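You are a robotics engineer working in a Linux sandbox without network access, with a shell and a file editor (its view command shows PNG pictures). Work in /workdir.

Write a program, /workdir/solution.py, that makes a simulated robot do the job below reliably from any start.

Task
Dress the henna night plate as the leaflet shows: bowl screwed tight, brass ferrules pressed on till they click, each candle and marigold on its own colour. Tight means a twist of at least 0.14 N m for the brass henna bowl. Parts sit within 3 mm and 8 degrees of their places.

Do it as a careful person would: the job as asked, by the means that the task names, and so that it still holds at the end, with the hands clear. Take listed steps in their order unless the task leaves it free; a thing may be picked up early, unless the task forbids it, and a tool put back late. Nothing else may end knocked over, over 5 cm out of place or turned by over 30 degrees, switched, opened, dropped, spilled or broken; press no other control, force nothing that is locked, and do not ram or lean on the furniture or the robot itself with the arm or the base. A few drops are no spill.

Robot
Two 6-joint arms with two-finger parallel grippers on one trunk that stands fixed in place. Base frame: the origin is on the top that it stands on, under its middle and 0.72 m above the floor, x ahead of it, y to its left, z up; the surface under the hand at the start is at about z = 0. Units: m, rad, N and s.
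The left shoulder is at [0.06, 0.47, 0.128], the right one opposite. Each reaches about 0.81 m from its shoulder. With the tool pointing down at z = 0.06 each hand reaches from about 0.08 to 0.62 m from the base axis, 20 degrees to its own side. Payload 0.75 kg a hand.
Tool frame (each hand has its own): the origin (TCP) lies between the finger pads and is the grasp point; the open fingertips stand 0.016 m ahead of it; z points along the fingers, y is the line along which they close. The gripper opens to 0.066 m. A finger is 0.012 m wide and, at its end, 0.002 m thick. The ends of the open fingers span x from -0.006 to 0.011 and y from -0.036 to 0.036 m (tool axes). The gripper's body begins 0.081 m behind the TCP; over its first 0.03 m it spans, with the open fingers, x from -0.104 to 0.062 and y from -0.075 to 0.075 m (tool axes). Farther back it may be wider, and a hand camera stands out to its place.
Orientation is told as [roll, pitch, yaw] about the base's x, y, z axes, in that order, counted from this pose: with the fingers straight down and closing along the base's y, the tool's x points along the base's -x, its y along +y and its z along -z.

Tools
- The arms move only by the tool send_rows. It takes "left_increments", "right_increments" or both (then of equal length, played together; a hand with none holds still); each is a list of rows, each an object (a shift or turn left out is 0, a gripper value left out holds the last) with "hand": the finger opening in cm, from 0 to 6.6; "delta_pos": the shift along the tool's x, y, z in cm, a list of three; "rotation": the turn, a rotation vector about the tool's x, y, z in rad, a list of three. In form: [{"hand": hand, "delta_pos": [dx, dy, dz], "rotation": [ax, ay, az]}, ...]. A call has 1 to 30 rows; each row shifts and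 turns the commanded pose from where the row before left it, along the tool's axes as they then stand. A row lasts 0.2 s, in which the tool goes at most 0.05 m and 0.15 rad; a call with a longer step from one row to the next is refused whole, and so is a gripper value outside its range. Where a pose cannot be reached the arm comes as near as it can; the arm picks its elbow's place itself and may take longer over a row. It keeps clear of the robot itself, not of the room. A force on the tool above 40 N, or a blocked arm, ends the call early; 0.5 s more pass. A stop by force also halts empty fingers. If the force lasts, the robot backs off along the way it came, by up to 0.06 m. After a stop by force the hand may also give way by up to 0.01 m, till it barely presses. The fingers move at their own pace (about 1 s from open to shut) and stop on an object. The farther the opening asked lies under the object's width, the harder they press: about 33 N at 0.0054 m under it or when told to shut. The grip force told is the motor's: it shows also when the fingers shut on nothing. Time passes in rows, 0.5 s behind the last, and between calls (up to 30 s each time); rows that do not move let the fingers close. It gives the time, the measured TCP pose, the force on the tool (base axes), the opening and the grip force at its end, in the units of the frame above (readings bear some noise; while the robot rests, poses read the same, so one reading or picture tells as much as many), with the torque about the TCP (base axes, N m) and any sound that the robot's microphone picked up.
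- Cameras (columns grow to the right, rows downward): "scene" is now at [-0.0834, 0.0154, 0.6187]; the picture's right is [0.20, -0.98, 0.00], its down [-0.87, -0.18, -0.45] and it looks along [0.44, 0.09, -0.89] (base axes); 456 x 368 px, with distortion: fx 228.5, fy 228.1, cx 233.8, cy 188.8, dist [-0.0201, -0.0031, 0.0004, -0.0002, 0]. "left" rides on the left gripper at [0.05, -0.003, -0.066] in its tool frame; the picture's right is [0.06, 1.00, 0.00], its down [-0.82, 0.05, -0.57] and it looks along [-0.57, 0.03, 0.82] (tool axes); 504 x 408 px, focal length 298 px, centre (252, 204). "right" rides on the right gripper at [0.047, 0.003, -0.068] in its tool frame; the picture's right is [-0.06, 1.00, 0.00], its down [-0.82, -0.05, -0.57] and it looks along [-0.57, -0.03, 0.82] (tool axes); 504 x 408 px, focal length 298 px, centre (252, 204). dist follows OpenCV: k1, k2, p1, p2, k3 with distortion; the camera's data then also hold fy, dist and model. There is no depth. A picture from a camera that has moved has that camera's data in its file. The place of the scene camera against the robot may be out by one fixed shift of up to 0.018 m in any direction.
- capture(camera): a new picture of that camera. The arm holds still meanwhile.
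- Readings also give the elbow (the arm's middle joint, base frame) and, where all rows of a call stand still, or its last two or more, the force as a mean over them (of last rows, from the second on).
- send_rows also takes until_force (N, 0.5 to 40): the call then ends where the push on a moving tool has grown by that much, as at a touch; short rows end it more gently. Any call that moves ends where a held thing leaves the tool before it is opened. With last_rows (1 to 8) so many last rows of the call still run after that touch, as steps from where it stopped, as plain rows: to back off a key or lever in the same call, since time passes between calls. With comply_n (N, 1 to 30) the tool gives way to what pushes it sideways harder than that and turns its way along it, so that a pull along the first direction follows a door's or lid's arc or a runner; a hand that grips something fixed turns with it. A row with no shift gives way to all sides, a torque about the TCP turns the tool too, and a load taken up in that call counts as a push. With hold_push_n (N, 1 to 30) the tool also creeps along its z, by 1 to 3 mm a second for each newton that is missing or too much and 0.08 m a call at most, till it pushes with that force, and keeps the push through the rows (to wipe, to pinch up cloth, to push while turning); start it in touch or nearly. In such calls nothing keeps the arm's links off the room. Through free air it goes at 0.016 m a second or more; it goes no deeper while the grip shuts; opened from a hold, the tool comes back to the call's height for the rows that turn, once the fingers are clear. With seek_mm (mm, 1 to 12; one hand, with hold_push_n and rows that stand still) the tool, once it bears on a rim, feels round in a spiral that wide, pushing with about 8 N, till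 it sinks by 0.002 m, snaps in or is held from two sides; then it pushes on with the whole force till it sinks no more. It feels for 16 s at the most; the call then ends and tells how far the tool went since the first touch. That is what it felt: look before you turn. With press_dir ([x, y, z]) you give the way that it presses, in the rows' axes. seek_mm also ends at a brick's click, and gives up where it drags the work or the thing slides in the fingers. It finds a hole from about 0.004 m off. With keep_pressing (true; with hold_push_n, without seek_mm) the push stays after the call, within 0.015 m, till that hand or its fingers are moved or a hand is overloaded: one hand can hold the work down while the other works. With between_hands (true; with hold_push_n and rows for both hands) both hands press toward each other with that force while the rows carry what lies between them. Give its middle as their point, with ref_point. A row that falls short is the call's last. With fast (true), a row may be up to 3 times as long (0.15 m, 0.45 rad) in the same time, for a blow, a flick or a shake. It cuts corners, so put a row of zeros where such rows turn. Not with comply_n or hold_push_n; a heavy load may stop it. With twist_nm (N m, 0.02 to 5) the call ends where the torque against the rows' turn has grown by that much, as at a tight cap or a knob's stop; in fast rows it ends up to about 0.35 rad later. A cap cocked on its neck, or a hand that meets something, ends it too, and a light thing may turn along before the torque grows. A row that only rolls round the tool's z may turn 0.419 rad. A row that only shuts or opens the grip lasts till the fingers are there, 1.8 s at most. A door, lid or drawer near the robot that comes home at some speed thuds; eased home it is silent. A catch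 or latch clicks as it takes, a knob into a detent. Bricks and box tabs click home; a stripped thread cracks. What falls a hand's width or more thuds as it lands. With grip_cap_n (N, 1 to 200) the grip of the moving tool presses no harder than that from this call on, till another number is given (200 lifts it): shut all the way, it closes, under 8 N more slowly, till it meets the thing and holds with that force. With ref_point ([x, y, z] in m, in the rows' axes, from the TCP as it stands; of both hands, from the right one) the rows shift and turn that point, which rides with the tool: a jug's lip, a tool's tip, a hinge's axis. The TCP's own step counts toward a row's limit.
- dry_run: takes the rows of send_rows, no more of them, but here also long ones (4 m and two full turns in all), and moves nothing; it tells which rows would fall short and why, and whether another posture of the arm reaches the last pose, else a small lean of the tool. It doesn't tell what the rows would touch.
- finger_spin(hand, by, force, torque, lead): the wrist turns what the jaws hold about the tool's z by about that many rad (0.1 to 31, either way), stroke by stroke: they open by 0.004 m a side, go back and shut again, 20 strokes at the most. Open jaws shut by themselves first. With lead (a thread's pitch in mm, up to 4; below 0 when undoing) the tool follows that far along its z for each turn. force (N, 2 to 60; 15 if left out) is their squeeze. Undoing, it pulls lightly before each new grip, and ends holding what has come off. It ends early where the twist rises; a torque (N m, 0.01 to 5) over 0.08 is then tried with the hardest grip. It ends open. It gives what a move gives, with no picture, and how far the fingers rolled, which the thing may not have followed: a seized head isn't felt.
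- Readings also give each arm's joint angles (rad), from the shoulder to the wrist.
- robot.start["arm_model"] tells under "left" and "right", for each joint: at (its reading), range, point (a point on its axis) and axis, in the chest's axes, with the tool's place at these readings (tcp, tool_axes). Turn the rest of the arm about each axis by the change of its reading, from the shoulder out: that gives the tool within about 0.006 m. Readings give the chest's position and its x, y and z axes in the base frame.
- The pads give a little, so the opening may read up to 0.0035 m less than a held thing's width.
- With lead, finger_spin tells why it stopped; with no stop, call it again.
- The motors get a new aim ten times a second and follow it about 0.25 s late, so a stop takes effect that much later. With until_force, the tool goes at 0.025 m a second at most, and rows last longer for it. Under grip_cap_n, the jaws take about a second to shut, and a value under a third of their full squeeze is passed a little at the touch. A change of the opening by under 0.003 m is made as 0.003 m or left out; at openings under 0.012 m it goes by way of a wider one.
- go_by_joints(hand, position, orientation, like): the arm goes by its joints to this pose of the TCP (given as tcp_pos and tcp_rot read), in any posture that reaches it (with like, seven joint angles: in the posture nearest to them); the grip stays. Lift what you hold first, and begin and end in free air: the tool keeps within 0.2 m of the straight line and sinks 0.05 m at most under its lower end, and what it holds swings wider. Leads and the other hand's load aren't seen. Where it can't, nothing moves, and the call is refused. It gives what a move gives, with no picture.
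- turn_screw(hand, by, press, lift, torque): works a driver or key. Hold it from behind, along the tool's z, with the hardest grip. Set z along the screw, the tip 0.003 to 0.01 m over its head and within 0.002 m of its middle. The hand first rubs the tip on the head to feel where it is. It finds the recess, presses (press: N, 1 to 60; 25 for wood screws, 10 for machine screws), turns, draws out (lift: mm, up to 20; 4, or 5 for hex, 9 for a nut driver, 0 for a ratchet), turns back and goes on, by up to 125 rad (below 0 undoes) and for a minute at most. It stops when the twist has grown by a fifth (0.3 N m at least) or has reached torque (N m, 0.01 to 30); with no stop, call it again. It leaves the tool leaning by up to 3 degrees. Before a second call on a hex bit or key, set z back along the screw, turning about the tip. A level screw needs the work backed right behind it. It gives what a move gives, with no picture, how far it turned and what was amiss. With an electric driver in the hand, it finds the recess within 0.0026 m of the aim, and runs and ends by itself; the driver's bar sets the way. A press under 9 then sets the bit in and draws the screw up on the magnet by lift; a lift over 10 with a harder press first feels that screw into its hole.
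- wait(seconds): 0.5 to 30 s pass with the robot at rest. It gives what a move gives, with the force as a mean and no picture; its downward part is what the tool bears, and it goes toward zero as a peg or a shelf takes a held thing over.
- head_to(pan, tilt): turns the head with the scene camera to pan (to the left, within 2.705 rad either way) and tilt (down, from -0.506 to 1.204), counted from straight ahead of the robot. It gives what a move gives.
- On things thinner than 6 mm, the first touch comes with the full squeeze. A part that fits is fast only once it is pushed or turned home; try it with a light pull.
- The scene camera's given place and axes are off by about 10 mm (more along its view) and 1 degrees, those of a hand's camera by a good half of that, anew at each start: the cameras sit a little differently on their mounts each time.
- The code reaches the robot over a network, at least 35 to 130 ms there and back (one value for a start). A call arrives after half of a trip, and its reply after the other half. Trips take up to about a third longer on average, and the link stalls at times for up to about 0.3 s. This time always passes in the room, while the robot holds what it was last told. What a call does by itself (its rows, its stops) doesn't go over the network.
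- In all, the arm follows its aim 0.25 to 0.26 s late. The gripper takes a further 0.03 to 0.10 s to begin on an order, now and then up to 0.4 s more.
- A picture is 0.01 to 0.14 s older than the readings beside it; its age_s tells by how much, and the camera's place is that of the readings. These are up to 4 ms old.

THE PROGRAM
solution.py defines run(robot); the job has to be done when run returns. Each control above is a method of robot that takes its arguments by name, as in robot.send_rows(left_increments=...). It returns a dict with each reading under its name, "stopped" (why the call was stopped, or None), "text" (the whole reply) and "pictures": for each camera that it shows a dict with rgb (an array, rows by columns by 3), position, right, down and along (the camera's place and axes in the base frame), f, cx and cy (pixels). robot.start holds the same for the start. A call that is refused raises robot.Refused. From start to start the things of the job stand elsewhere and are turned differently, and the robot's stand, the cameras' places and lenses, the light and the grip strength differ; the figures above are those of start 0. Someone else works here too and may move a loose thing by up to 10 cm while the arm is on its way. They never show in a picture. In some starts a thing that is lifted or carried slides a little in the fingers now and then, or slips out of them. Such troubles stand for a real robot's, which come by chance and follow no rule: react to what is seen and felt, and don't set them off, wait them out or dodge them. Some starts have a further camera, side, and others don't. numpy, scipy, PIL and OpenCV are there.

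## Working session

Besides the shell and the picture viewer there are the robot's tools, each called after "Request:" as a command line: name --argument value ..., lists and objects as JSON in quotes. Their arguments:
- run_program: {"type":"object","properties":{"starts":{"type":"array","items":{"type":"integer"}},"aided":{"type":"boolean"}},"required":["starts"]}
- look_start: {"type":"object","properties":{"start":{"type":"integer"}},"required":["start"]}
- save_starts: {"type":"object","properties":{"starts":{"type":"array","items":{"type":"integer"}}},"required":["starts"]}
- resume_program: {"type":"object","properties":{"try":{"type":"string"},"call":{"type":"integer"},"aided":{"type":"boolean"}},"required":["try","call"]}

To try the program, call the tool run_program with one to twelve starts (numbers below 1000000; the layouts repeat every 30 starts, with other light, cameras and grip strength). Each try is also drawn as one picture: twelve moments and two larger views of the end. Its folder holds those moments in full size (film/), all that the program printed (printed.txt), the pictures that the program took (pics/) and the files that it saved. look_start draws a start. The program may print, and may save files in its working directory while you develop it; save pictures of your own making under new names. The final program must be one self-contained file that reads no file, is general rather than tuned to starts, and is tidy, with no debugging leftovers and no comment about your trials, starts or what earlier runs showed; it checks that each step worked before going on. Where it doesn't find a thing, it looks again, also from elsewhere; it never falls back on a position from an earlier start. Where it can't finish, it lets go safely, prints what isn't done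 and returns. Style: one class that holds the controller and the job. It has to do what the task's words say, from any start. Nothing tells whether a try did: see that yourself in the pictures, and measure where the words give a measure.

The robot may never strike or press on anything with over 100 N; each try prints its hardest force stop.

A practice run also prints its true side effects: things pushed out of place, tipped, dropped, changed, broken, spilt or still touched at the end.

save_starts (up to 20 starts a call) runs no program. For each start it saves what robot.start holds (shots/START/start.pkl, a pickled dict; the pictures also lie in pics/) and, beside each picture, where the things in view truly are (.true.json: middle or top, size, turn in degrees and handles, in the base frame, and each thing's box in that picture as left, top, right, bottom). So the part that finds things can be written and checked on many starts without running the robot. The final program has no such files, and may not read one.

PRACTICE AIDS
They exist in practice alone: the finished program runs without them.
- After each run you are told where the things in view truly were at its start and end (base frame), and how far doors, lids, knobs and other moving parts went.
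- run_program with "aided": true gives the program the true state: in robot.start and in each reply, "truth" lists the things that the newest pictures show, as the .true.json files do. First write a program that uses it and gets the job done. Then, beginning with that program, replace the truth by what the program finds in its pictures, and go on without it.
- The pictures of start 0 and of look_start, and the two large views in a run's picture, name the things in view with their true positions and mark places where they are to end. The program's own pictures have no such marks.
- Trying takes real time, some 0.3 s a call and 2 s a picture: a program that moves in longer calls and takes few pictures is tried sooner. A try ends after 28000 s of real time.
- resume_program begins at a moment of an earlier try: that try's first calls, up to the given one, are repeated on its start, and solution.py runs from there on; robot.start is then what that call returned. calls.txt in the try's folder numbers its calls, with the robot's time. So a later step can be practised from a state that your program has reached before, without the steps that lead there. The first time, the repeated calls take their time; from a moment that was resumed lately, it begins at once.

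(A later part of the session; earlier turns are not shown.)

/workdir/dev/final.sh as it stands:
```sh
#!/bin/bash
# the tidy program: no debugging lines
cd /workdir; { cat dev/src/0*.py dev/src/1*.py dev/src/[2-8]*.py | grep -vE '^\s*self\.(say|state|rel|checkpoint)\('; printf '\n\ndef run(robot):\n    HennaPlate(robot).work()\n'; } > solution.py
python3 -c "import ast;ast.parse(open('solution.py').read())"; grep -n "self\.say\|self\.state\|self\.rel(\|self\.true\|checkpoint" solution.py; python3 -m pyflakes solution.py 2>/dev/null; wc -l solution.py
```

```bash
cd /workdir && cp -r dev/src dev/src_bak5 && dev/final.sh && sed -n 1,460p solution.py
```

```text
1903 solution.py
"""Dress the henna night plate: bowl, ferrules, marigolds and candles, in the leaflet's order."""
import re
from contextlib import suppress
from itertools import product
from types import SimpleNamespace

import cv2
import numpy as np
from scipy.spatial.transform import Rotation

SIDES = ("left", "right")
OTHER = {"left": "right", "right": "left"}
UP = np.array([0.0, 0.0, 1.0])


def unit(v):
    return v / np.linalg.norm(v)


def turn(vector):
    """Rotation matrix of a rotation vector."""
    return cv2.Rodrigues(np.asarray(vector, float))[0]


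def turn_of(matrix):
    """Rotation vector of a rotation matrix."""
    return Rotation.from_matrix(matrix).as_rotvec()


def rx(a):
    c, s = np.cos(a), np.sin(a)
    return np.array([[1, 0, 0], [0, c, -s], [0, s, c]])


def ry(a):
    c, s = np.cos(a), np.sin(a)
    return np.array([[c, 0, s], [0, 1, 0], [-s, 0, c]])


def rz(a):
    c, s = np.cos(a), np.sin(a)
    return np.array([[c, -s, 0], [s, c, 0], [0, 0, 1]])


def frame(position, axes=None):
    """A pose as a 4 x 4 matrix."""
    pose = np.eye(4)
    pose[:3, 3] = position
    if axes is not None:
        pose[:3, :3] = axes
    return pose


def inverse(pose):
    return frame(-pose[:3, :3].T @ pose[:3, 3], pose[:3, :3].T)


def carry(pose, points):
    """Points given in the frame `pose`, told in the outer frame."""
    return points @ pose[:3, :3].T + pose[:3, 3]


def nudged(pose, change):
    """The pose shifted by change[:3] and turned by change[3:], both in its own axes."""
    return pose @ frame(change[:3], turn(change[3:]))


def shifted(pose, shift):
    return frame(pose[:3, 3] + shift, pose[:3, :3])


def circle(count, start=0.0):
    """Points of the unit circle in the plane z = 0."""
    angles = start + np.arange(count) * 2 * np.pi / count
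    return np.stack([np.cos(angles), np.sin(angles), 0 * angles], -1)


RING = circle(32)


def fit(residuals, spread, rounds=4, soft=None):
    """Gauss-Newton about zero. `spread` is each unknown's prior; residuals beyond `soft` count less."""
    spread = np.asarray(spread, float)
    z = np.zeros(len(spread))
    for _ in range(rounds):
        r = residuals(z * spread)
        slope = np.array([(residuals((z + d) * spread) - r) * 1e4 for d in 1e-4 * np.eye(len(z))]).T
        weighted = slope.T if soft is None else slope.T / (1 + (r / soft) ** 2)
        z -= np.linalg.solve(weighted @ slope + np.eye(len(z)), weighted @ r + z)
    return z * spread


def tool_axes(yaw, lean=0.0):
    """Fingers down, then swung by `lean` towards the heading `yaw`; the camera trails."""
    return rz(yaw) @ ry(-lean) @ DOWN


# The arms: waist, shoulder, elbow, forearm roll, wrist, tool roll.
DOWN = np.diag([-1.0, 1.0, -1.0])
AHEAD = ry(-np.pi / 2) @ DOWN
SHOULDER = {"left": np.array([0.06, 0.47, 0.128]), "right": np.array([0.06, -0.47, 0.128])}
HANDED = {"left": -1.0, "right": 1.0}
REST = {side: frame([0.28, -HANDED[side] * 0.42, 0.24], DOWN) for side in SIDES}
UPPER_ARM, FOREARM, HAND = np.array([0.05955, 0.0, 0.3]), 0.3, 0.2
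JOINT_LOW = np.array([-2.9, -1.7, 0.42, -2.9, 0.2, -2.95])
JOINT_HIGH = np.array([2.9, 1.15, 3.0, 2.9, 2.12, 2.95])
SPARE = np.array([0.1, 0.04, 0.07, 0.1, 0.07, 0.07])
# A joint rests short of its command: it sags under its load, and friction holds it back either way.
SAG = np.array([0.0, 0.0026, 0.0028, 0.02, 0.015, 0.0])
STICK = np.array([0.0035, 0.002, 0.002, 0.004, 0.0055, 0.0045])
STICK_PER_LOAD = np.array([0.0, 0.0016, 0.0025, 0.0, 0.0, 0.0])

# The plate, in its own frame: the origin is the middle of its painted face.
FACE_HEIGHT, PLATE_RADIUS, RIM_HEIGHT = 0.004, 0.124, 0.021
RIM = ((0.111, 0.0), (0.126, -0.004), (0.126, 0.018), (0.119, 0.018))
MOUTH_HEIGHT = {"marigold": 0.017, "candle": 0.034}
FLOWERS = np.array([[0.088], [0.086]] * 4) * circle(8)
FLOWER_COLOURS = ("orange", "red", "pink", "green") * 2
# Rings of painted dots: their middles, their radius, the channel that shows them, dark or bright.
DOT_RINGS = ((0.041 * circle(16), 0.0046, 1, -1), (0.052 * circle(24), 0.0048, 2, 1), (0.109 * circle(48), 0.0027, 1, -1))
DOTS = np.concatenate([ring for ring, *_ in DOT_RINGS])


class Trouble(Exception):
    """A step that did not work."""


class NoWay(Trouble):
    """A pose that the arm can't get to."""


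# Hue from and to (degrees), least saturation and greatest brightness, with the table top counted as white.
HUES = {"yellow": (44, 75, 0.45, 999), "green": (95, 190, 0.28, 999), "pink": (285, 338, 0.3, 999),
        "red": (339, 371, 0.5, 999), "orange": (9, 29, 0.6, 999), "brass": (26, 50, 0.6, 999), "henna": (48, 95, 0.15, 120),
        "stem": (66, 175, 0.25, 170)}
ALIKE = {"pink": ("pink",), "red": ("red",), "orange": ("orange",), "brass": ("orange",), "green": ("green",),
         "stem": ("green",), "henna": ()}


def shape(profile, painted, heart, grip, rests):
    """A turned part: its (radius, height) outline in mm from the foot up, the pieces that are not of its own
    colour, the heights of its bulk and of the grip on it, and the tilts (degrees) at which it comes to rest."""
    profile = np.array(profile) / 1000
    return SimpleNamespace(profile=profile, painted=painted, heart=heart / 1000, grip=grip / 1000,
                           rests=np.radians(rests),
                           length=profile[-1, 1], radius=profile[:, 0].max())


SHAPES = {
    "bowl": shape([(0, 0), (18.7, 0), (18.8, 3.1), (9, 8), (9, 14), (23.6, 23.9), (28.2, 32.6), (28.4, 45.8), (27, 45.8),
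                   (0, 45.8)], {8: "henna"}, 34, 41, (0, 74, 170)),
    "ferrule": shape([(0, 0), (13.8, 0), (13.7, 1.5), (12.35, 5), (12.35, 30), (13.8, 33.9), (0, 33.9)], {}, 17, 17, (0, 90, 180)),
    "marigold": shape([(0, 0), (2.7, 0), (2.8, 11.2), (7.3, 14.2), (10.4, 16.9), (16, 20.6), (16.6, 25.4), (14.6, 30.2),
                       (9.8, 33.8), (4.9, 35.4), (0, 35.4)], dict.fromkeys(range(4), "stem"), 25, 24, (0, 56, 84, 108, 131, 155, 180)),
    "candle": shape([(0, 0), (8.9, 0), (8.9, 69.6), (3.1, 78.3), (0, 78.3)], {}, 40, 55, (0, 90, 180)),
}
BOWL_RIM = 0.0265 * circle(80) + 0.0458 * UP
PART_BALLS = {"bowl": [(0, 0, 8, 10)] + [(*(15 * p[:2]), 37, 15) for p in circle(8)] + [(*(14 * p[:2]), 4, 6) for p in circle(6)],
              "ferrule": [(0, 0, 17, 13)] + [(*(7.5 * p[:2]), z, 7.5) for p in circle(6) for z in (6, 28)],
              "marigold": [(0, 0, 3, 3.5), (0, 0, 10, 4)] + [(*(7 * p[:2]), 25, 10.5) for p in circle(6)],
              "candle": [(0, 0, z, 9.5) for z in (8, 20, 32, 44, 56, 68, 76)]}
PARTS = (("bowl", "brass", 1), ("ferrule", "brass", 4), ("marigold", "pink", 2), ("marigold", "orange", 2),
         ("candle", "green", 2), ("candle", "red", 2))

# The leaflet leans back from its front edge; its printed plates (to the left, up the sheet, two radii) mark it.
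LEAFLET_LEAN, LEAFLET_SIZE = 0.49, (0.42, 0.305)
PRINTS = np.array([(152, 195, 45, 32), (-49, 191, 45, 32), (-149, 191, 45, 32), (152, 47, 45, 32), (25, 64, 69, 48),
                   (-126, 69, 52, 52)]) / 1000
BLOCK_SIZE, BLOCK_HEIGHT = 0.1, 0.02
CELL = 0.004
TABLE = np.stack(np.meshgrid(np.arange(-0.08, 0.72, CELL), np.arange(-0.52, 0.64, CELL), [0.0], indexing="ij"), -1)[:, :, 0]
# How well a part has to fit the pictures to count as found, and from how many headings a lying one is fitted.
SURE = {"bowl": 0.16, "ferrule": 0.2, "marigold": 0.27, "candle": 0.25}
TRIES = {"bowl": 2, "ferrule": 3, "marigold": 12, "candle": 2}

# The hand as balls (x, y, z, radius) in the tool's frame; a finger's y counts from its pad.
OPEN = 0.066
FINGER = np.array([[x + s * half, y, z, radius] for s in (-1, 1) for x, half, y, z, radius in (
    (0.004, 0.003, 0.0012, 0.0125, 0.003), (0.003, 0.004, 0.004, 0.003, 0.0045), (0.002, 0.006, 0.007, -0.008, 0.0065),
    (0.001, 0.009, 0.01, -0.023, 0.009), (0.0, 0.014, 0.017, -0.047, 0.014))])
FINGER_CORNERS = np.array([[x, y, z] for xs, ys, z in (((-0.001, 0.0085), (0, 0.002), 0.0155), ((-0.027, 0.027), (0.003, 0.03), -0.045),
                                                      ((-0.02, 0.02), (0.003, 0.03), -0.068)) for x in xs for y in ys])
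GRIPPER = np.array([[x, y, -0.087, 0.017] for x in (-0.008, 0.008) for y in (-0.063, -0.032, 0, 0.032, 0.063)]
                   + [[x, y, z, 0.016] for x, z in ((-0.101, -0.112), (-0.075, -0.122)) for y in (-0.011, 0.011)]
                   + [[x, y, z, 0.018] for x in (-0.018, 0.01) for y in (-0.03, 0.03) for z in (-0.106, -0.132)]
                   + [[0.05, 0, -0.084, 0.013], [-0.052, 0, -0.122, 0.02], [-0.015, 0, -0.12, 0.033], [-0.008, 0, -0.16, 0.035]])

# The robot's mast and arm bases, the walls, and the neighbouring work place on the right.
MAST = np.array([[0.02 - 0.25 * z, 0.0, z, 0.028] for z in np.arange(0.09, 0.5, 0.03)])
FIXED_RINGS = [(0.0, 0.0, 0.0, 0.05, 0.07), (0.06, 0.47, 0.0, 0.11, 0.16), (0.06, -0.47, 0.0, 0.11, 0.16)]
FIXED_BOXES = [(frame([1.25, 0.0, 0.0]), np.array([0.5, 2, 2])), (frame([0.0, 1.16, 0.0]), np.array([2, 0.5, 2])),
               (frame([0.5, -1.09, 0.0]), np.array([0.33, 0.5, 0.13])), (frame([0.7, -1.0, 0.0], ry(0.49)), np.array([0.18, 0.5, 0.4]))]
# Until the table has been surveyed, the hands stay out of where things may stand.
UNSURVEYED = {"table": (frame([0.3, 0.0, 0.0]), np.array([0.6, 1.0, 0.085])),
              "leaflet": (frame([0.71, 0.08, 0.0], ry(0.35)), np.array([0.2, 0.36, 0.36]))}

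# Grips. An angle is the tool's lean against the part's axis; the costs weigh against one more regrip.
ANGLES = np.arange(-170, 181, 10)
PINCH = {"bowl": (0.001, 0, 0.007), "ferrule": (0.003, 0, 0.007), "marigold": (0.003, 0, 0.006), "candle": (0.003, 0, 0.01)}
SPANS = {"bowl": (OPEN,), "ferrule": (0.042, 0.034), "marigold": (0.048, 0.04), "candle": (0.034, 0.026)}
OFF_MIDDLE = {"bowl": (0,), "ferrule": (0, 0.006, -0.006, 0.011, -0.011), "marigold": (0, 0.003), "candle": (0, 0.008, -0.015, -0.035)}
FITTING = {"bowl": {0: 0.0},
           "ferrule": {-20: 0.4, -10: 0.2, 0: 0.0, 10: 0.0, 20: 0.1, 30: 0.4},
           "marigold": {-40: 2.5, 0: 0.8, 10: 0.5, 20: 0.2, 30: 0.0, 40: 0.1, 50: 0.3},
           "candle": {-40: 2.5, -20: 3.0, 0: 0.3, 10: 0.1, 20: 0.0, 30: 0.1, 40: 0.3, 50: 0.7}}
LYING = {"bowl": 74, "ferrule": 90, "marigold": 84, "candle": 90}
WIDTH = {"bowl": 0.051, "ferrule": 0.02, "marigold": 0.024, "candle": 0.012}
SQUEEZE = {"bowl": 200, "ferrule": 200, "marigold": 15, "candle": 20}
# A held part is looked for after each of these slips (swing, slide) and within some play; it has to fit that well.
SLIPS = ([(swing, 0) for swing in (0, -0.1, 0.1, -0.2, 0.2, -0.33, 0.33, -0.45, 0.45)]
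         + [(0, slide / 1000) for slide in (-2, 2, -4, 4, -8)])
PLAY = {"bowl": 0.003, "ferrule": 0.003, "marigold": 0.001, "candle": 0.003}
HELD = {"bowl": 0.3, "ferrule": 0.22, "marigold": 0.28, "candle": 0.22}

# The places on the plate in the leaflet's order, and the heights of a part's foot as it meets its place and rests in it.
PLACES = [SimpleNamespace(kind=kind, colour=colour, at=at) for kind, colour, at in (
    [("bowl", "brass", np.zeros(3))] + [("ferrule", "brass", at) for at in FLOWERS[1::2]]
    + [(kind, FLOWER_COLOURS[i], FLOWERS[i]) for kind, first in (("marigold", 0), ("candle", 1)) for i in range(first, 8, 2)])]
ENTRY = {"bowl": 0.0137, "ferrule": 0.0105, "marigold": 0.017, "candle": 0.034}
BOTTOM = {"bowl": 0.0042, "ferrule": 0.0013, "marigold": 0.002, "candle": 0.015}
# How widely (mm) a part feels round for its place in each try; the easily swung ones first try without.
SEEKS = {"bowl": (4,) * 4, "ferrule": (4,) * 4, "marigold": (0, 0, 2, 0, 3, 3), "candle": (0, 0, 3, 0, 4, 4)}
BOWL_IN_HAND, FINGERTIPS = frame(0.05 * UP, DOWN), frame([0.0025, 0, 0.016], DOWN)
STROKE, TIGHT, FIRM = 2.7, 0.33, 0.21
PATIENCE = 7


class HennaPlate:
    """The controller of both arms and the job they do."""

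    def __init__(self, robot):
        self.robot = robot
        self.reply = robot.start
        self.arm = {}
        for side in SIDES:
            picture = robot.start["pictures"][side]
            axes = Rotation.from_matrix(np.array([picture["right"], picture["down"], picture["along"]]).T)
            mount = inverse(self.chain(side, self.joints(side))[0]) @ frame(picture["position"], axes.as_matrix())
            self.arm[side] = SimpleNamespace(command=self.joints(side), lead=np.zeros((2, 6)), offset=np.zeros(6),
                                             base=np.eye(4), mount=mount, told_mount=mount, white=None, held=None)
        self.plate = self.leaflet = self.last = None
        self.parts, self.blocks = [], []
        self.boxes = dict(UNSURVEYED)
        self.random = np.random.default_rng(0)

    # ------------------------------------------------------------------ kinematics

    @staticmethod
    def chain(side, q):
        """Tool pose, elbow, wrist and the six joint axes of an ideal arm."""
        sign = HANDED[side]
        waist = rz(sign * q[0])
        upper = waist @ ry(q[1])
        fore = upper @ ry(q[2] - np.pi / 2)
        rolled = fore @ rx(sign * q[3])
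        hand = rolled @ ry(q[4]) @ rx(sign * q[5])
        elbow = SHOULDER[side] + upper @ UPPER_ARM
        wrist = elbow + FOREARM * fore[:, 0]
        axes = np.array([sign * UP, waist[:, 1], waist[:, 1], sign * fore[:, 0], rolled[:, 1], sign * hand[:, 0]])
        return frame(wrist + HAND * hand[:, 0], hand @ AHEAD), elbow, wrist, axes

    @staticmethod
    def unchain(side, pose):
        """Joint angles of an ideal arm, elbow up; None beyond its reach."""
        sign, upper = HANDED[side], np.linalg.norm(UPPER_ARM)
        wrist = pose[:3, 3] - HAND * pose[:3, 2] - SHOULDER[side]
        span = np.linalg.norm(wrist)
        if not 0.05 < span < upper + FOREARM:
            return None
        heading, crank = np.arctan2(wrist[1], wrist[0]), np.arctan2(UPPER_ARM[0], UPPER_ARM[2])
        shoulder = np.arccos(wrist[2] / span) - crank - np.arccos((upper**2 + span**2 - FOREARM**2) / (2 * upper * span))
        elbow = np.pi + crank - np.arccos((upper**2 + FOREARM**2 - span**2) / (2 * upper * FOREARM))
        m = (rz(heading) @ ry(shoulder + elbow - np.pi / 2)).T @ pose[:3, :3] @ AHEAD.T
        return np.array([sign * heading, shoulder, elbow, sign * np.arctan2(m[1, 0], -m[2, 0]),
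                         np.arccos(np.clip(m[0, 0], -1, 1)), sign * np.arctan2(m[0, 1], m[0, 2])])

    def tool(self, side, q=None):
        """Where the tool truly is at these readings (by default the present ones)."""
        arm = self.arm[side]
        return arm.base @ self.chain(side, (self.joints(side) if q is None else q) + arm.offset)[0]

    def solve(self, side, pose, spare=False):
        """Readings that truly put the tool at the pose; None outside the working range. Corrections may use its `spare`."""
        arm = self.arm[side]
        q = self.unchain(side, inverse(arm.base) @ pose)
        if q is None:
            return None
        q -= arm.offset
        return q if np.all(q > JOINT_LOW - spare * SPARE) and np.all(q < JOINT_HIGH + spare * SPARE) else None

    def weight_torques(self, side, q):
        """What the arm's own weight asks of each joint (N m)."""
        tool, elbow, wrist, axes = self.chain(side, q)
        centres = np.array([0.3 * SHOULDER[side] + 0.7 * elbow, 0.4 * elbow + 0.6 * wrist,
                            carry(tool, np.array([-0.017, 0.0, -0.1]))])
        moments = np.cross(centres, -UP) * np.array([[7.8], [7.2], [7.0]])
        pivots = np.cross([SHOULDER[side], elbow, wrist], -UP) * np.array([[22.0], [14.2], [7.0]])
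        about = [moments[i:].sum(0) - pivots[i] for i in range(3)]
        return np.einsum("ij,ij->i", axes, [about[0], about[0], about[1], about[2], about[2], about[2]])

    def give(self, side, q):
        """How far each joint yields for each newton with which the tool pushes straight down."""
        tool, elbow, wrist, axes = self.chain(side, q)
        levers = tool[:3, 3] - np.array([SHOULDER[side]] * 2 + [elbow] + [wrist] * 3)
        return SAG * np.einsum("ij,ij->i", axes, np.cross(levers, -UP))

    # ------------------------------------------------------------------ motion

    def call(self, name, **arguments):
        try:
            self.reply = getattr(self.robot, name)(**arguments)
        except self.robot.Refused as refusal:
            raise NoWay(f"the robot refused a move: {refusal}") from refusal
        if self.last is not None and self.last.kind == "ferrule" and re.search("heard:.*(snap|click)", self.reply["text"]):
            self.last.clicked = True
        return self.reply

    def joints(self, side):
        """Joint angles as the motors read them."""
        axes = Rotation.from_euler("xyz", self.reply[side + "_tcp_rot"]).as_matrix() @ DOWN
        return self.unchain(side, frame(self.reply[side + "_tcp_pos"], axes))

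    def jump(self, side, q):
        """Go to joint angles by the robot's own planner, which also pins down the commanded pose."""
        pose = self.chain(side, q)[0]
        rot = Rotation.from_matrix(pose[:3, :3] @ DOWN).as_euler("xyz")
        self.call("go_by_joints", hand=side, position=pose[:3, 3].tolist(), orientation=rot.tolist(),
                  like=np.insert(q, 2, 0.0).tolist())
        self.arm[side].command = self.joints(side) if self.reply["stopped"] else np.array(q, float)
        return self.reply["stopped"]

    def send(self, side, commands, swing=0.14, **options):
        """Play commanded joint angles as rows that turn by `swing` at most. Returns why it stopped early, or None."""
        rows, ends = [], []
        last = self.arm[side].command
        for command in commands:
            a, b = self.chain(side, last)[0], self.chain(side, command)[0]
            step = inverse(a) @ b
            angle = max(np.linalg.norm(turn_of(step[:3, :3])), abs(command[5] - last[5]) - np.abs(command - last)[:5].sum())
            count = int(max(np.linalg.norm(step[:3, 3]) / 0.045, angle / swing)) + 1
            for i in range(1, count + 1):
                ends.append(last + (command - last) * i / count)
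                b = self.chain(side, ends[-1])[0]
                step = inverse(a) @ b
                rows.append({"delta_pos": (100 * step[:3, 3]).tolist(), "rotation": turn_of(step[:3, :3]).tolist()})
                a = b
            last = command
        for i in range(0, len(rows), 30):
            self.call("send_rows", **{side + "_increments": rows[i:i + 30]}, **options)
            if self.reply["stopped"]:
                self.arm[side].command = self.joints(side)
                return self.reply["stopped"]
            self.arm[side].command = ends[:i + 30][-1]
        return None

    def lead(self, side, q, rising):
        """How far the command has to lie beyond the angles q for joints that are rising or falling."""
        load = self.weight_torques(side, q)
        stick = STICK + STICK_PER_LOAD * np.abs(load)
        learnt = self.arm[side].lead
        return np.where(rising, stick + learnt[1], learnt[0] - stick) - SAG * load

    def anchor(self, side):
        """Command the arm to stay where it is. Rows count from the robot's command, which contacts may have shifted."""
        q = self.joints(side)
        with suppress(NoWay):
            self.jump(side, q + (self.lead(side, q, True) + self.lead(side, q, False)) / 2)

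    def follow(self, side, path, touching=False, fine=False):
        """Lead the joints along a path in spite of their friction, of which each move in free air teaches more.

        A `fine` move is a short one that goes by the joints, which ends more exactly than rows do.
        """
        arm = self.arm[side]
        now = self.joints(side)
        command, commands, run = arm.command, [], np.zeros(6)
        for q in path:
            step = q - now
            moving = np.abs(step) > 6e-4
            command = np.where(moving, q + self.lead(side, q, step > 0), command)
            run = np.where(moving, np.where(run * step > 0, run, 0) + step, run)
            now = np.where(moving, q, now)
            commands.append(command)
        stopped = self.jump(side, command) if fine else self.send(side, commands)
        if stopped:
            raise Trouble(stopped)
        reached = self.joints(side)
        for j in () if touching else np.flatnonzero(np.abs(run) > 0.0015):
            arm.lead[int(run[j] > 0), j] += np.clip((0.5 if fine else 0.2) * (now[j] - reached[j]), -0.003, 0.003)

    def line_path(self, side, start, goal, pace=0.02):
        """Waypoints on the straight line between two true poses; None if it leaves the working range."""
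        shift, twist = goal[:3, 3] - start[:3, 3], turn_of(start[:3, :3].T @ goal[:3, :3])
        path = [self.solve(side, frame(start[:3, 3] + s * shift, start[:3, :3] @ turn(s * twist)), spare=True)
                for s in self.eased(max(np.linalg.norm(shift) / pace, np.linalg.norm(twist) / 0.1))]
        return None if any(q is None for q in path) else path

    def slide(self, side, goal, pace=0.02, **options):
        """Move the tool straight to a true pose."""
        path = self.line_path(side, self.tool(side), goal, pace)
        if path is None:
            raise NoWay("a straight move leaves the arm's reach")
        self.follow(side, path, **options)

    def nudge(self, side, goal, touching=False):
        """A short, exact move of the tool to a true pose."""
        q = self.solve(side, goal, spare=True)
        if q is None:
            raise NoWay("the pose is out of the arm's reach")
        self.follow(side, [q], touching, fine=True)

    def settle(self, side, goal, within=0.0008, tries=4):
        """Correct what friction left between the tool, or the foot of what it holds, and the goal; height counts less."""
        held = self.arm[side].held
        point = np.zeros(3) if held is None else held.in_hand[:3, 3]
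        for _ in range(tries):
            tool = self.tool(side)
            miss = (carry(tool, point) - carry(goal, point)) * [1, 1, 0.4]
            if np.linalg.norm(miss) < within and np.linalg.norm(turn_of(goal[:3, :3].T @ tool[:3, :3])) < 0.012:
                break
            self.nudge(side, goal)

    def roll(self, side, angle, swing, **options):
        """Turn the tool about its own axis, clockwise seen from behind. Returns why it stopped early, or None."""
        return self.send(side, [self.arm[side].command + HANDED[side] * angle * np.eye(6)[5]], swing, **options)

    def grip(self, side, opening, force=200):
        """Open or shut the fingers; returns the opening they came to."""
        self.call("send_rows", **{side + "_increments": [{"hand": 100 * opening}]}, grip_cap_n=force)
        return self.reply[side + "_opening"]

    def open(self, side, opening):
        if abs(self.reply[side + "_opening"] - opening) > 0.003:
            self.grip(side, opening)

    def swing_path(self, side, start, goal, pace=0.04):
        """Waypoints on the straight line in joint space, easing out at the end."""
        tips = [self.chain(side, start + s * (goal - start))[0] for s in np.linspace(0, 1, 5)]
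        length = sum(np.linalg.norm(b[:3, 3] - a[:3, 3]) for a, b in zip(tips, tips[1:]))
        angle = sum(np.linalg.norm(turn_of(a[:3, :3].T @ b[:3, :3])) for a, b in zip(tips, tips[1:]))
        return [start + s * (goal - start) for s in self.eased(max(length / pace, angle / 0.13))]

    @staticmethod
    def eased(steps):
        """Fractions of a way that takes about `steps` full steps, with gentle first and last ones."""
        sizes = np.ones(max(int(np.ceil(steps)), 1))
        if steps > 0.4:
            sizes = np.r_[0.5, sizes[1:], 0.5, 0.15]
        return np.cumsum(sizes) / sizes.sum()

    # ------------------------------------------------------------------ pictures

    def look(self, side):
        """A picture from a hand's camera, with the camera's true pose."""
        picture = self.robot.capture(camera=side)["pictures"][side]
        return self.make_view(side, picture, self.joints(side), self.reply[side + "_opening"])

    def make_view(self, side, picture, q, opening):
        arm = self.arm[side]
        rgb = np.asarray(picture["rgb"], np.float32)
```

```bash
cd /workdir && sed -n 460,860p solution.py
```

```text
        rgb = np.asarray(picture["rgb"], np.float32)
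        smooth = cv2.GaussianBlur(rgb, (0, 0), 1.0)
        if arm.white is None:
            pale = smooth[(smooth.min(2) > 0.55 * smooth.max(2)) & (smooth.max(2) > 90) & (smooth.max(2) < 245)]
            if len(pale) > 5000:
                arm.white = np.median(pale / pale.mean(1, keepdims=True), 0).astype(np.float32)
        white = np.ones(3, np.float32) if arm.white is None else arm.white
        tool = self.tool(side, q)
        view = SimpleNamespace(side=side, q=q, tool=tool, pose=tool @ arm.mount, opening=opening, rgb=rgb / white,
                               focal=picture["f"], centre=np.array([picture["cx"], picture["cy"]]), dots=0)
        view.hue, view.saturation, view.value = cv2.split(cv2.cvtColor(smooth / white, cv2.COLOR_RGB2HSV))
        view.free, view.colours, view.telling = ~self.fingers_in(view), {}, {}
        return view

    def paint(self, image, view, points, value=1):
        """Fill in the convex thing that has these corners."""
        ahead = (points - view.pose[:3, 3]) @ view.pose[:3, 2] > 0.005
        if ahead.any():
            pixels = np.clip(self.project(view, points[ahead]), -2e4, 2e4)
            cv2.fillConvexPoly(image, cv2.convexHull((16 * pixels).astype(np.int32)), value, shift=4)

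    def fingers_in(self, view):
        """Mask of the fingers: the dark pixels about where the fingers have to be."""
        near = np.zeros(view.value.shape, np.uint8)
        for sign in (-1, 1):
            self.paint(near, view, carry(view.tool, (FINGER_CORNERS + [0, view.opening / 2, 0]) * [1, sign, 1]))
        dark = view.value < 1.7 * np.median(view.value[near > 0]) + 25
        return (cv2.dilate(near, np.ones((25, 25))) > 0) & dark & (view.saturation * view.value < 40)

    @staticmethod
    def project(view, points):
        """Pixels of points given in the base frame."""
        seen = (points - view.pose[:3, 3]) @ view.pose[:3, :3]
        return seen[..., :2] / np.maximum(seen[..., 2:], 1e-3) * view.focal + view.centre

    @staticmethod
    def rays(view, pixels):
        """Directions, in the base frame, in which these pixels look."""
        flat = (np.asarray(pixels, float) - view.centre) / view.focal
        return np.concatenate([flat, np.ones_like(flat[..., :1])], -1) @ view.pose[:3, :3].T

    def on_level(self, view, pixels, height):
        """Where the rays of these pixels meet a level plane."""
        rays = self.rays(view, pixels)
        return view.pose[:3, 3] + rays * (height - view.pose[2, 3]) / np.minimum(rays[..., 2:], -1e-3)

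    @staticmethod
    def sample(image, pixels):
        """The image at fractional pixels; zero outside it."""
        where = np.asarray(pixels, np.float32).reshape(-1, pixels.shape[-2], 2)
        taken = cv2.remap(image.astype(np.float32, copy=False), where, None, cv2.INTER_LINEAR)
        return taken.reshape(pixels.shape[:-1] + image.shape[2:])

    @staticmethod
    def coloured(view, colour):
        """How much each pixel has of one of the job's colours, from 0 to 1."""
        if colour not in view.colours:
            low, high, saturation, value = HUES[colour]
            inside = (high - low) / 2 - np.abs((view.hue - (low + high) / 2 + 180) % 360 - 180)
            margin = np.minimum(np.minimum(inside / 6, (view.saturation - saturation) / 0.2), (value - view.value) / 40)
            view.colours[colour] = (np.clip(margin + 0.5, 0, 1) * view.free).astype(np.float32)
        return view.colours[colour]

    # ------------------------------------------------------------------ the plate

    def search_plate(self, view):
        """Rough pose of the plate from its yellow face and its flowers; None if it isn't in the picture."""
        cell = 0.004
        xs, ys = np.arange(-0.1, 0.65, cell), np.arange(-0.4, 0.5, cell)
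        pixels = self.project(view, np.stack(np.meshgrid(xs, ys, [FACE_HEIGHT], indexing="ij"), -1)[:, :, 0])

        def share(image, radius):
            disc = cv2.getStructuringElement(cv2.MORPH_ELLIPSE, (2 * int(radius / cell) + 1,) * 2).astype(np.float32)
            return cv2.filter2D(self.sample(image, pixels), -1, disc / disc.sum())

        flowers = {colour: share(self.coloured(view, colour), 0.017) for colour in set(FLOWER_COLOURS)}
        face = 6 * share(self.coloured(view, "yellow"), 0.11)
        best = (3.0, None)
        for yaw in np.radians(np.arange(0, 180, 3)):
            score = face.copy()
            for place, colour in zip(FLOWERS @ rz(yaw).T, FLOWER_COLOURS):
                score += np.roll(flowers[colour], -np.round(place[:2] / cell).astype(int), (0, 1))
            i, k = np.unravel_index(score.argmax(), score.shape)
            if score[i, k] > best[0]:
                best = (score[i, k], frame([xs[i], ys[k], FACE_HEIGHT], rz(yaw)))
        return best[1]

    def find_dots(self, view, plate):
        """For each ring, the painted dots that show, as points in the plane of `plate`."""
        cell, half = 0.0005, 260
        steps = np.arange(-half, half + 1) * cell
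        pixels = self.project(view, carry(plate, np.stack(np.meshgrid(steps, steps, [0.0], indexing="ij"), -1)[:, :, 0]))
        flat, free = self.sample(view.rgb, pixels), self.sample(view.free, pixels)
        found = []
        for _, radius, channel, sign in DOT_RINGS:
            size = int((radius + 0.0015) / cell)
            near = np.hypot(*np.mgrid[-size:size + 1, -size:size + 1]) * cell
            match = cv2.matchTemplate(flat[..., channel], (sign * np.tanh((radius - near) / 0.0007)).astype(np.float32),
                                      cv2.TM_CCOEFF_NORMED)
            peak = (match > 0.8) & (match >= cv2.dilate(match, np.ones((7, 7)))) & (free[size:-size, size:-size] > 0.5)
            i, k = np.nonzero(peak[1:-1, 1:-1])
            i, k = i + 1, k + 1
            fine = [(a - b) / (2 * (a + b - 2 * match[i, k]) - 1e-9)
                    for a, b in ((match[i - 1, k], match[i + 1, k]), (match[i, k - 1], match[i, k + 1]))]
            found.append(np.stack([i + fine[0] + size - half, k + fine[1] + size - half, 0 * i], -1) * cell)
        return found

    def fit_plate(self, view, guess, loose=False):
        """The plate's pose as this picture shows it, from its dots; None if too few agree with the guess.

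        Unless `loose`, the plate is taken to lie nearly level and at its height.
        """
        def pair(found, change, reach):
            model, seen = [], []
            for (ring, *_), dots in zip(DOT_RINGS, found):
                if len(dots):
                    gaps = np.linalg.norm(carry(change, ring)[:, None] - dots, axis=2)
                    model.append(ring[gaps.min(1) < reach])
                    seen.append(dots[gaps.argmin(1)[gaps.min(1) < reach]])
            return np.concatenate(model + [np.zeros((0, 3))]), np.concatenate(seen + [np.zeros((0, 3))])

        plate = guess
        spread = [0.02, 0.02, 0.02, 0.08, 0.08, 0.1] if loose else [0.01, 0.01, 0.001, 0.004, 0.004, 0.05]
        found = self.find_dots(view, guess)
        steps, first = np.arange(-0.012, 0.0121, 0.002), 2 if len(found[0]) + len(found[1]) >= 10 else 3
        change = max((frame([x, y, 0.0]) for x in steps for y in steps),
                     key=lambda c: len(pair(found[:first], c, 0.003)[0]) - 100 * np.linalg.norm(c[:3, 3]))
        for reach, rings in ((0.0035, first), (0.004, 3), (0.002, 3), (0.0008, 3)):
            model, seen = pair(found[:rings], change, reach)
            if len(model) < 6:
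                return None
            pixels = self.project(view, carry(plate, seen))
            step = fit(lambda x: (self.project(view, carry(nudged(guess, x), model)) - pixels).ravel() / 0.4, spread, 6, 4.0)
            plate, change = nudged(guess, step), np.eye(4)
            if reach > 0.001:
                found = self.find_dots(view, plate)
        misses = np.linalg.norm(self.project(view, carry(plate, model)) - pixels, axis=1)
        sizes = view.focal / np.linalg.norm(carry(plate, model) - view.pose[:3, 3], axis=1)
        view.dots = int((misses < np.maximum(0.7, 0.0005 * sizes)).sum())
        return plate if view.dots >= max(8, 0.75 * len(model)) and self.flowers_agree(view, plate) else None

    def flowers_agree(self, view, plate):
        """Whether the flowers fit this pose better than one that is turned by a dot of the outer ring."""
        disc = np.r_[0.012 * RING, 0.017 * RING]
        scores = [sum(self.sample(self.coloured(view, colour), self.project(view, carry(plate, (at + disc) @ rz(yaw).T))).sum()
                      for at, colour in zip(FLOWERS, FLOWER_COLOURS)) for yaw in np.radians([0, -7.5, 7.5])]
        return scores[0] > max(10, *scores[1:])

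    def see_plate(self, view, loose=False):
        """The plate's pose in this picture, looked for afresh if it isn't where it was; None if not seen."""
        plate = None if self.plate is None else self.fit_plate(view, self.levelled(self.plate), loose)
        if plate is None or view.dots < 12:
            guess = self.search_plate(view)
            if guess is not None and self.plate is not None and guess[:3, 0] @ self.plate[:3, 0] < 0:
                guess = guess @ frame([0, 0, 0], rz(np.pi))
            if guess is not None and (plate is None or np.linalg.norm(guess[:3, 3] - plate[:3, 3]) > 0.008):
                known, dots = plate, view.dots
                plate = self.fit_plate(view, guess, loose)
                if plate is None or (known is not None and view.dots <= dots):
                    plate, view.dots = known, dots
        return plate

    @staticmethod
    def levelled(plate):
        return frame([plate[0, 3], plate[1, 3], FACE_HEIGHT], rz(np.arctan2(plate[1, 0], plate[0, 0])))

    def calibrate(self, sightings):
        """Fit joint offsets, camera mounts and arm bases to (side, readings, plate in the camera's frame).

        Returns each sighting's miss in metres.
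        """
        spread = np.r_[[0.007] * 3, [0.012] * 3, 0.02, 0.01, 0.01, 0.04, 0.04, 0.04, [0.001] * 3, 0.003, 0.003]
        guess = self.plate

        def residuals(x):
            self.plate = nudged(guess, np.r_[x[:3], 0, 0, x[3]])
            for side, y in zip(SIDES, x[4:].reshape(2, -1)):
                arm = self.arm[side]
                arm.mount, arm.offset = nudged(arm.told_mount, y[:6]), y[6:12]
                arm.base = frame(SHOULDER[side] + y[12:15], turn([y[15], y[16], 0])) @ frame(-SHOULDER[side])
            errors = [inverse(self.plate) @ self.tool(side, q) @ self.arm[side].mount @ seen for side, q, seen in sightings]
            return np.ravel([np.r_[e[:3, 3] / 0.0003, turn_of(e[:3, :3]) / 0.0015] for e in errors])

        misses = residuals(fit(residuals, np.r_[0.03, 0.03, 1e-5, 0.1, spread, spread], 4))
        return 0.0003 * np.linalg.norm(misses.reshape(-1, 6)[:, :3], axis=1)

    # ------------------------------------------------------------------ a part in a picture

    def bare(self, kind, pose):
        """The part's profile without what is sunk into a block, a socket or a ferrule."""
        profile, foot = SHAPES[kind].profile, pose[:3, 3]
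        sunk = 0.0
        if kind in MOUTH_HEIGHT and pose[2, 2] > 0.97:
            if np.linalg.norm(carry(self.plate, FLOWERS)[:, :2] - foot[:2], axis=1).min() < 0.005:
                sunk = FACE_HEIGHT + MOUTH_HEIGHT[kind] - foot[2]
            elif kind == "candle" and self.on_block(foot):
                sunk = BLOCK_HEIGHT - foot[2]
        return np.maximum(profile, [0, np.clip(sunk, 0, profile[2, 1] - 1e-4)])

    def on_block(self, at):
        return any(np.abs(at - block)[:2].max() < BLOCK_SIZE / 2 for block in self.blocks)

    def draw(self, view, kind, pose):
        """An image that holds, where the part would show, the number of its piece plus one."""
        profile = self.bare(kind, pose)
        rings = self.project(view, carry(pose, profile[:, None, :1] * RING + profile[:, None, 1:] * UP))
        rings = (16 * np.clip(rings, -2000, 2000)).astype(np.int32)
        eye = (view.pose[:3, 3] - pose[:3, 3]) @ pose[:3, 2]
        image = np.zeros(view.value.shape, np.uint8)
        for i in np.argsort(-np.abs((profile[1:, 1] + profile[:-1, 1]) / 2 - eye), kind="stable"):
            cv2.fillConvexPoly(image, cv2.convexHull(rings[i:i + 2].reshape(-1, 2)), int(i) + 1, shift=4)
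        return image

    def match(self, view, part, pose):
        """The telling area in which the part would show, and how much of it has the right colours (both in pixels)."""
        image = self.draw(view, part.kind, pose)
        x, y, width, height = cv2.boundingRect(image)
        box = np.s_[y:y + height, x:x + width]
        pieces, area, right = image[box], 0, 0.0
        colours = np.array([None] + self.colours_of(part))
        for colour in set(colours[1:]):
            shown = (colours == colour)[pieces] & self.telling(view, colour)[box]
            area, right = area + shown.sum(), right + self.coloured(view, colour)[box][shown].sum()
        return area, right

    def showing(self, view, part, pose):
        """The share of the part's place in the picture that has its colour, whatever else may have it too."""
        own = np.array([None] + self.colours_of(part)) == part.colour
        area = own[self.draw(view, part.kind, pose)] & view.free
        return self.coloured(view, part.colour)[area].sum() / (area.sum() + 1)

    @staticmethod
    def colours_of(part):
        form = SHAPES[part.kind]
        return [form.painted.get(i, part.colour) for i in range(len(form.profile) - 1)]

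    def outline(self, view, kind, pose):
        """Points of the part's outline in its own frame, and their outward normals in the picture."""
        profile = self.bare(kind, pose)
        eye = carry(inverse(pose), view.pose[:3, 3])
        (radii, heights), (widen, rise) = profile[:-1].T, np.diff(profile, axis=0).T
        ring = circle(64)
        facing = rise[:, None] * (ring @ eye - radii[:, None]) - (widen * (eye[2] - heights))[:, None]
        i, k = np.nonzero(facing[:-1] * facing[1:] < 0)
        points, tangents = [ring[k] * radii[i + 1, None] + UP * heights[i + 1, None]], [np.cross(UP, ring[k])]
        for i in np.flatnonzero(rise > 0):
            cosine = (radii[i] + widen[i] / rise[i] * (eye[2] - heights[i])) / (np.hypot(*eye[:2]) + 1e-9)
            count = int(np.hypot(widen[i], rise[i]) / 0.0013) + 1
            for sign in (-1, 1) if abs(cosine) < 1 else ():
                out = rz(np.arctan2(eye[1], eye[0]) + sign * np.arccos(cosine))[:, 0]
                along = widen[i] * out + rise[i] * UP
                points.append(radii[i] * out + heights[i] * UP + (np.arange(count)[:, None] + 0.5) / count * along)
                tangents.append(np.tile(unit(along), (count, 1)))
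        points, tangents = np.concatenate(points), np.concatenate(tangents)
        pixels = self.project(view, carry(pose, points))
        normals = (self.project(view, carry(pose, points + 1e-5 * tangents)) - pixels)[:, ::-1] * [1, -1]
        normals /= np.linalg.norm(normals, axis=1, keepdims=True) + 1e-12
        inside = self.sample(self.draw(view, kind, pose) > 0, pixels + np.array([-2, 2])[:, None, None] * normals) > 0.5
        keep = inside[0] != inside[1]
        return points[keep], (normals * np.where(inside[0], 1, -1)[:, None])[keep]

    def edges(self, view, pose, points, normals, inside, reach):
        """Search along the normals for where the image `inside` falls off or, without one, for any sharp edge.

        Returns the points that are in sight, their normals, the pixels found and how clear each edge is.
        """
        if not len(points):
            return points, normals, normals, np.zeros(0)
        steps = np.arange(-reach - 3, reach + 3.1, 0.5)
        lines = self.project(view, carry(pose, points))[:, None] + steps[:, None] * normals[:, None]
        rgb, window = self.sample(view.rgb, lines), np.lib.stride_tricks.sliding_window_view
        slope = np.linalg.norm(rgb[:, 2:] - rgb[:, :-2], axis=2)[:, 4:-4]
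        drop = (np.minimum(slope[:, 1:-1] / 15 - 0.6, 0.8) if inside is None
                else window(self.sample(inside, lines), 13, axis=1) @ np.r_[[0.2] * 5, 0, 0, 0, [-0.2] * 5])
        strength = (np.minimum(np.sqrt(slope), slope / 4)[:, 1:-1] * (0.25 + np.clip(drop, -0.24, 1))
                    * np.exp(-0.5 * (steps[6:-6] / reach) ** 2))
        peaks = (slope[:, 1:-1] >= slope[:, 2:]) & (slope[:, 1:-1] > slope[:, :-2])
        i, k = np.arange(len(points)), (strength * peaks).argmax(1)
        a, b, c = (slope[i, k + d] for d in range(3))
        found = lines[i, k + 6] + 0.25 * np.clip((c - a) / (2 * b - a - c + 1e-6), -1, 1)[:, None] * normals
        clear = np.minimum(b / 15, 1) * np.clip(0.3 + 0.9 * drop[i, k], 0, 1) * peaks[i, k]
        seen = window(self.sample(view.free, lines), 13, axis=1)[i, k].min(1) > 0.9
        return points[seen], normals[seen], found[seen], clear[seen]

    def part_edges(self, view, part, pose, reach):
        """The edges of a part.

        From above, the bowl's wall mirrors the table, but the inside of its rim is clear. A candle in the hand
        is seen at so flat an angle that it loses its colour towards its edges.
        """
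        if part.kind == "candle" and part is self.arm[view.side].held:
            return self.edges(view, pose, *self.outline(view, part.kind, pose), None, reach)
        top, found = carry(pose, SHAPES[part.kind].length * UP), []
        steep = unit(view.pose[:3, 3] - top) @ pose[:3, 2] if part.kind == "bowl" else 0.0
        if steep > 0.2:
            pixels = self.project(view, carry(pose, BOWL_RIM))
            normals = (np.roll(pixels, 1, 0) - np.roll(pixels, -1, 0))[:, ::-1] * [1, -1]
            normals /= np.linalg.norm(normals, axis=1, keepdims=True) + 1e-12
            found.append(self.edges(view, pose, BOWL_RIM, normals, -1.5 * np.log(view.value + 5), reach))
        if steep < 0.75:
            inside = sum(self.coloured(view, colour) for colour in set(self.colours_of(part)) - {"henna"})
            found.append(self.edges(view, pose, *self.outline(view, part.kind, pose), inside, reach))
        return [np.concatenate(columns) for columns in zip(*found)]

    def fit_part(self, views, part, pose, prior, reaches=(8, 4, 2, 1.5)):
        """Move the part's outline onto its edges in the pictures.

        `prior` gives, for a pose, what else is known as misses in standard deviations. Returns the pose and the
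        share of the visible outline that lies on an edge.
        """
        for reach in reaches:
            found = [(view, *self.part_edges(view, part, pose, reach)) for view in views]

            def misses(x):
                moved = nudged(pose, np.r_[x, 0])
                return np.concatenate([((self.project(view, carry(moved, points)) - pixels) * normals).sum(1)
                                       for view, points, normals, pixels, _ in found])

            weights = np.concatenate([item[4] for item in found])
            step = np.zeros(5)
            for _ in range(2):
                trust = np.sqrt(weights / (1 + (misses(step) / (0.35 * reach)) ** 2)) / 1.5
                step = fit(lambda x: np.r_[trust * misses(x), prior(nudged(pose, np.r_[x, 0]))], [0.01] * 3 + [0.3] * 2, 2)
            on_edge = ((np.abs(misses(step)) < 1.2) * weights).sum() / (len(weights) + 10)
            pose = nudged(pose, np.r_[step, 0])
        return pose, on_edge

    def blemish(self, view, pose):
        """The sharpest change of colour down the lower end of a candle at this pose. True wax shows none."""
        eye = carry(inverse(pose), view.pose[:3, 3])
        front = SHAPES["candle"].radius * RING[np.arange(-3, 4)] @ rz(np.arctan2(eye[1], eye[0])).T
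        rings = front + np.arange(0.002, 0.028, 0.001)[:, None, None] * UP
        colours = self.sample(view.rgb, self.project(view, carry(pose, rings))).mean(1)
        return np.linalg.norm(colours[2:] - colours[:-2], axis=1).max()

    @staticmethod
    def lowest(kind, pose):
        """Height of the part's lowest point."""
        radii, heights = SHAPES[kind].profile.T
        return pose[2, 3] + (heights * pose[2, 2] - radii * np.hypot(*pose[:2, 2])).min()

    @staticmethod
    def middle(kind, pose):
        return pose[:3, 3] + SHAPES[kind].heart * pose[:3, 2]

    def resting(self, kind, at, tilt=0.0, heading=0.0):
        """The pose of a part that rests over the point `at`, its top tilted towards the heading."""
        pose = frame(at, rz(heading) @ ry(tilt))
        pose[:3, 3] -= SHAPES[kind].heart * pose[:3, 2]
        return shifted(pose, (at[2] - self.lowest(kind, pose)) * UP)

    # ------------------------------------------------------------------ finding things

    def telling(self, view, colour):
        """Mask of the pixels in which this colour would betray a part: not the fingers, the leaflet or like paint."""
        if colour not in view.telling:
            known = np.zeros(view.value.shape, np.uint8)
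            if self.leaflet is not None and colour != "henna":
                corners = [[0, y, z] for y in np.linspace(-0.5, 0.5, 8) for z in np.linspace(0.04, 1, 6)]
                self.paint(known, view, carry(self.leaflet, np.array(corners) * (0, *LEAFLET_SIZE)))
            for place, painted in zip(FLOWERS, FLOWER_COLOURS):
                if painted in ALIKE[colour]:
                    self.paint(known, view, carry(self.plate, place + 0.022 * RING))
                if painted in ("pink", "orange") and colour in ("brass", "orange"):
                    self.paint(known, view, carry(self.plate, place + np.r_[0.009 * RING, 0.009 * RING + 0.018 * UP]))
            for a, b in zip(RING, np.roll(RING, 1, 0)) if colour in ("brass", "orange") else ():
                self.paint(known, view, carry(self.plate, np.array([r * p + z * UP for p in (a, b) for r, z in RIM])))
            view.telling[colour] = view.free & (known == 0)
        return view.telling[colour]

    def mosaic(self, views, points, layers):
        """Sums over the pictures, at these points, of the images that `layers` gives for each."""
        total = 0
        for view in views:
            near = np.linalg.norm(points - view.pose[:3, 3], axis=-1) < 0.56
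            total = total + self.sample(np.dstack(layers(view)), self.project(view, points)) * near[..., None]
        return np.moveaxis(total, -1, 0)

    def find_leaflet(self, views):
        """The leaflet's pose, from the printed plates on its white sheet."""
        rings = np.array([[[0, y + s * a * p[0], z + s * b * p[1]] for y, z, a, b in PRINTS for p in circle(8, 0.4)]
                          for s in (0.72, 1.22)])
        best, steps = np.array([0.5, 0.08, 0.0]), np.array([0.008, 0.008, 0.05])
        for counts in ((13, 32, 3), (3, 3, 3)):
            xs, ys, yaws = (b + s * np.arange(-n, n + 1) for b, s, n in zip(best, steps, counts))
            places = np.array([[x, y, 0] for x in xs for y in ys])
            scores = []
            for yaw in yaws:
                points = places[:, None] + (rings @ (rz(yaw) @ ry(LEAFLET_LEAN)).T)[:, None]
                colour, seen = self.mosaic(views, points, lambda v: [np.minimum(v.saturation, 0.55) * v.free, v.free])
                mean = colour / (seen + 1e-3)
                scores.append(((mean[0] - mean[1]) * np.minimum(seen.min(0), 2)).mean(1))
            i, k = np.unravel_index(np.argmax(scores), np.shape(scores))
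            best, steps = np.r_[places[k, :2], yaws[i]], steps / 3
        return frame([*best[:2], 0], rz(best[2]) @ ry(LEAFLET_LEAN)) if np.max(scores) > 0.2 else None

    def find_blocks(self, views):
        """The middles of the two wooden blocks, from their edges against the paler table."""
        colour, seen = self.mosaic(views, TABLE + BLOCK_HEIGHT * UP, lambda v: [np.minimum(v.saturation, 0.5) * v.free, v.free])
        mean, half = colour / (seen + 1e-3), round(BLOCK_SIZE / CELL / 2)
        sides = []
```

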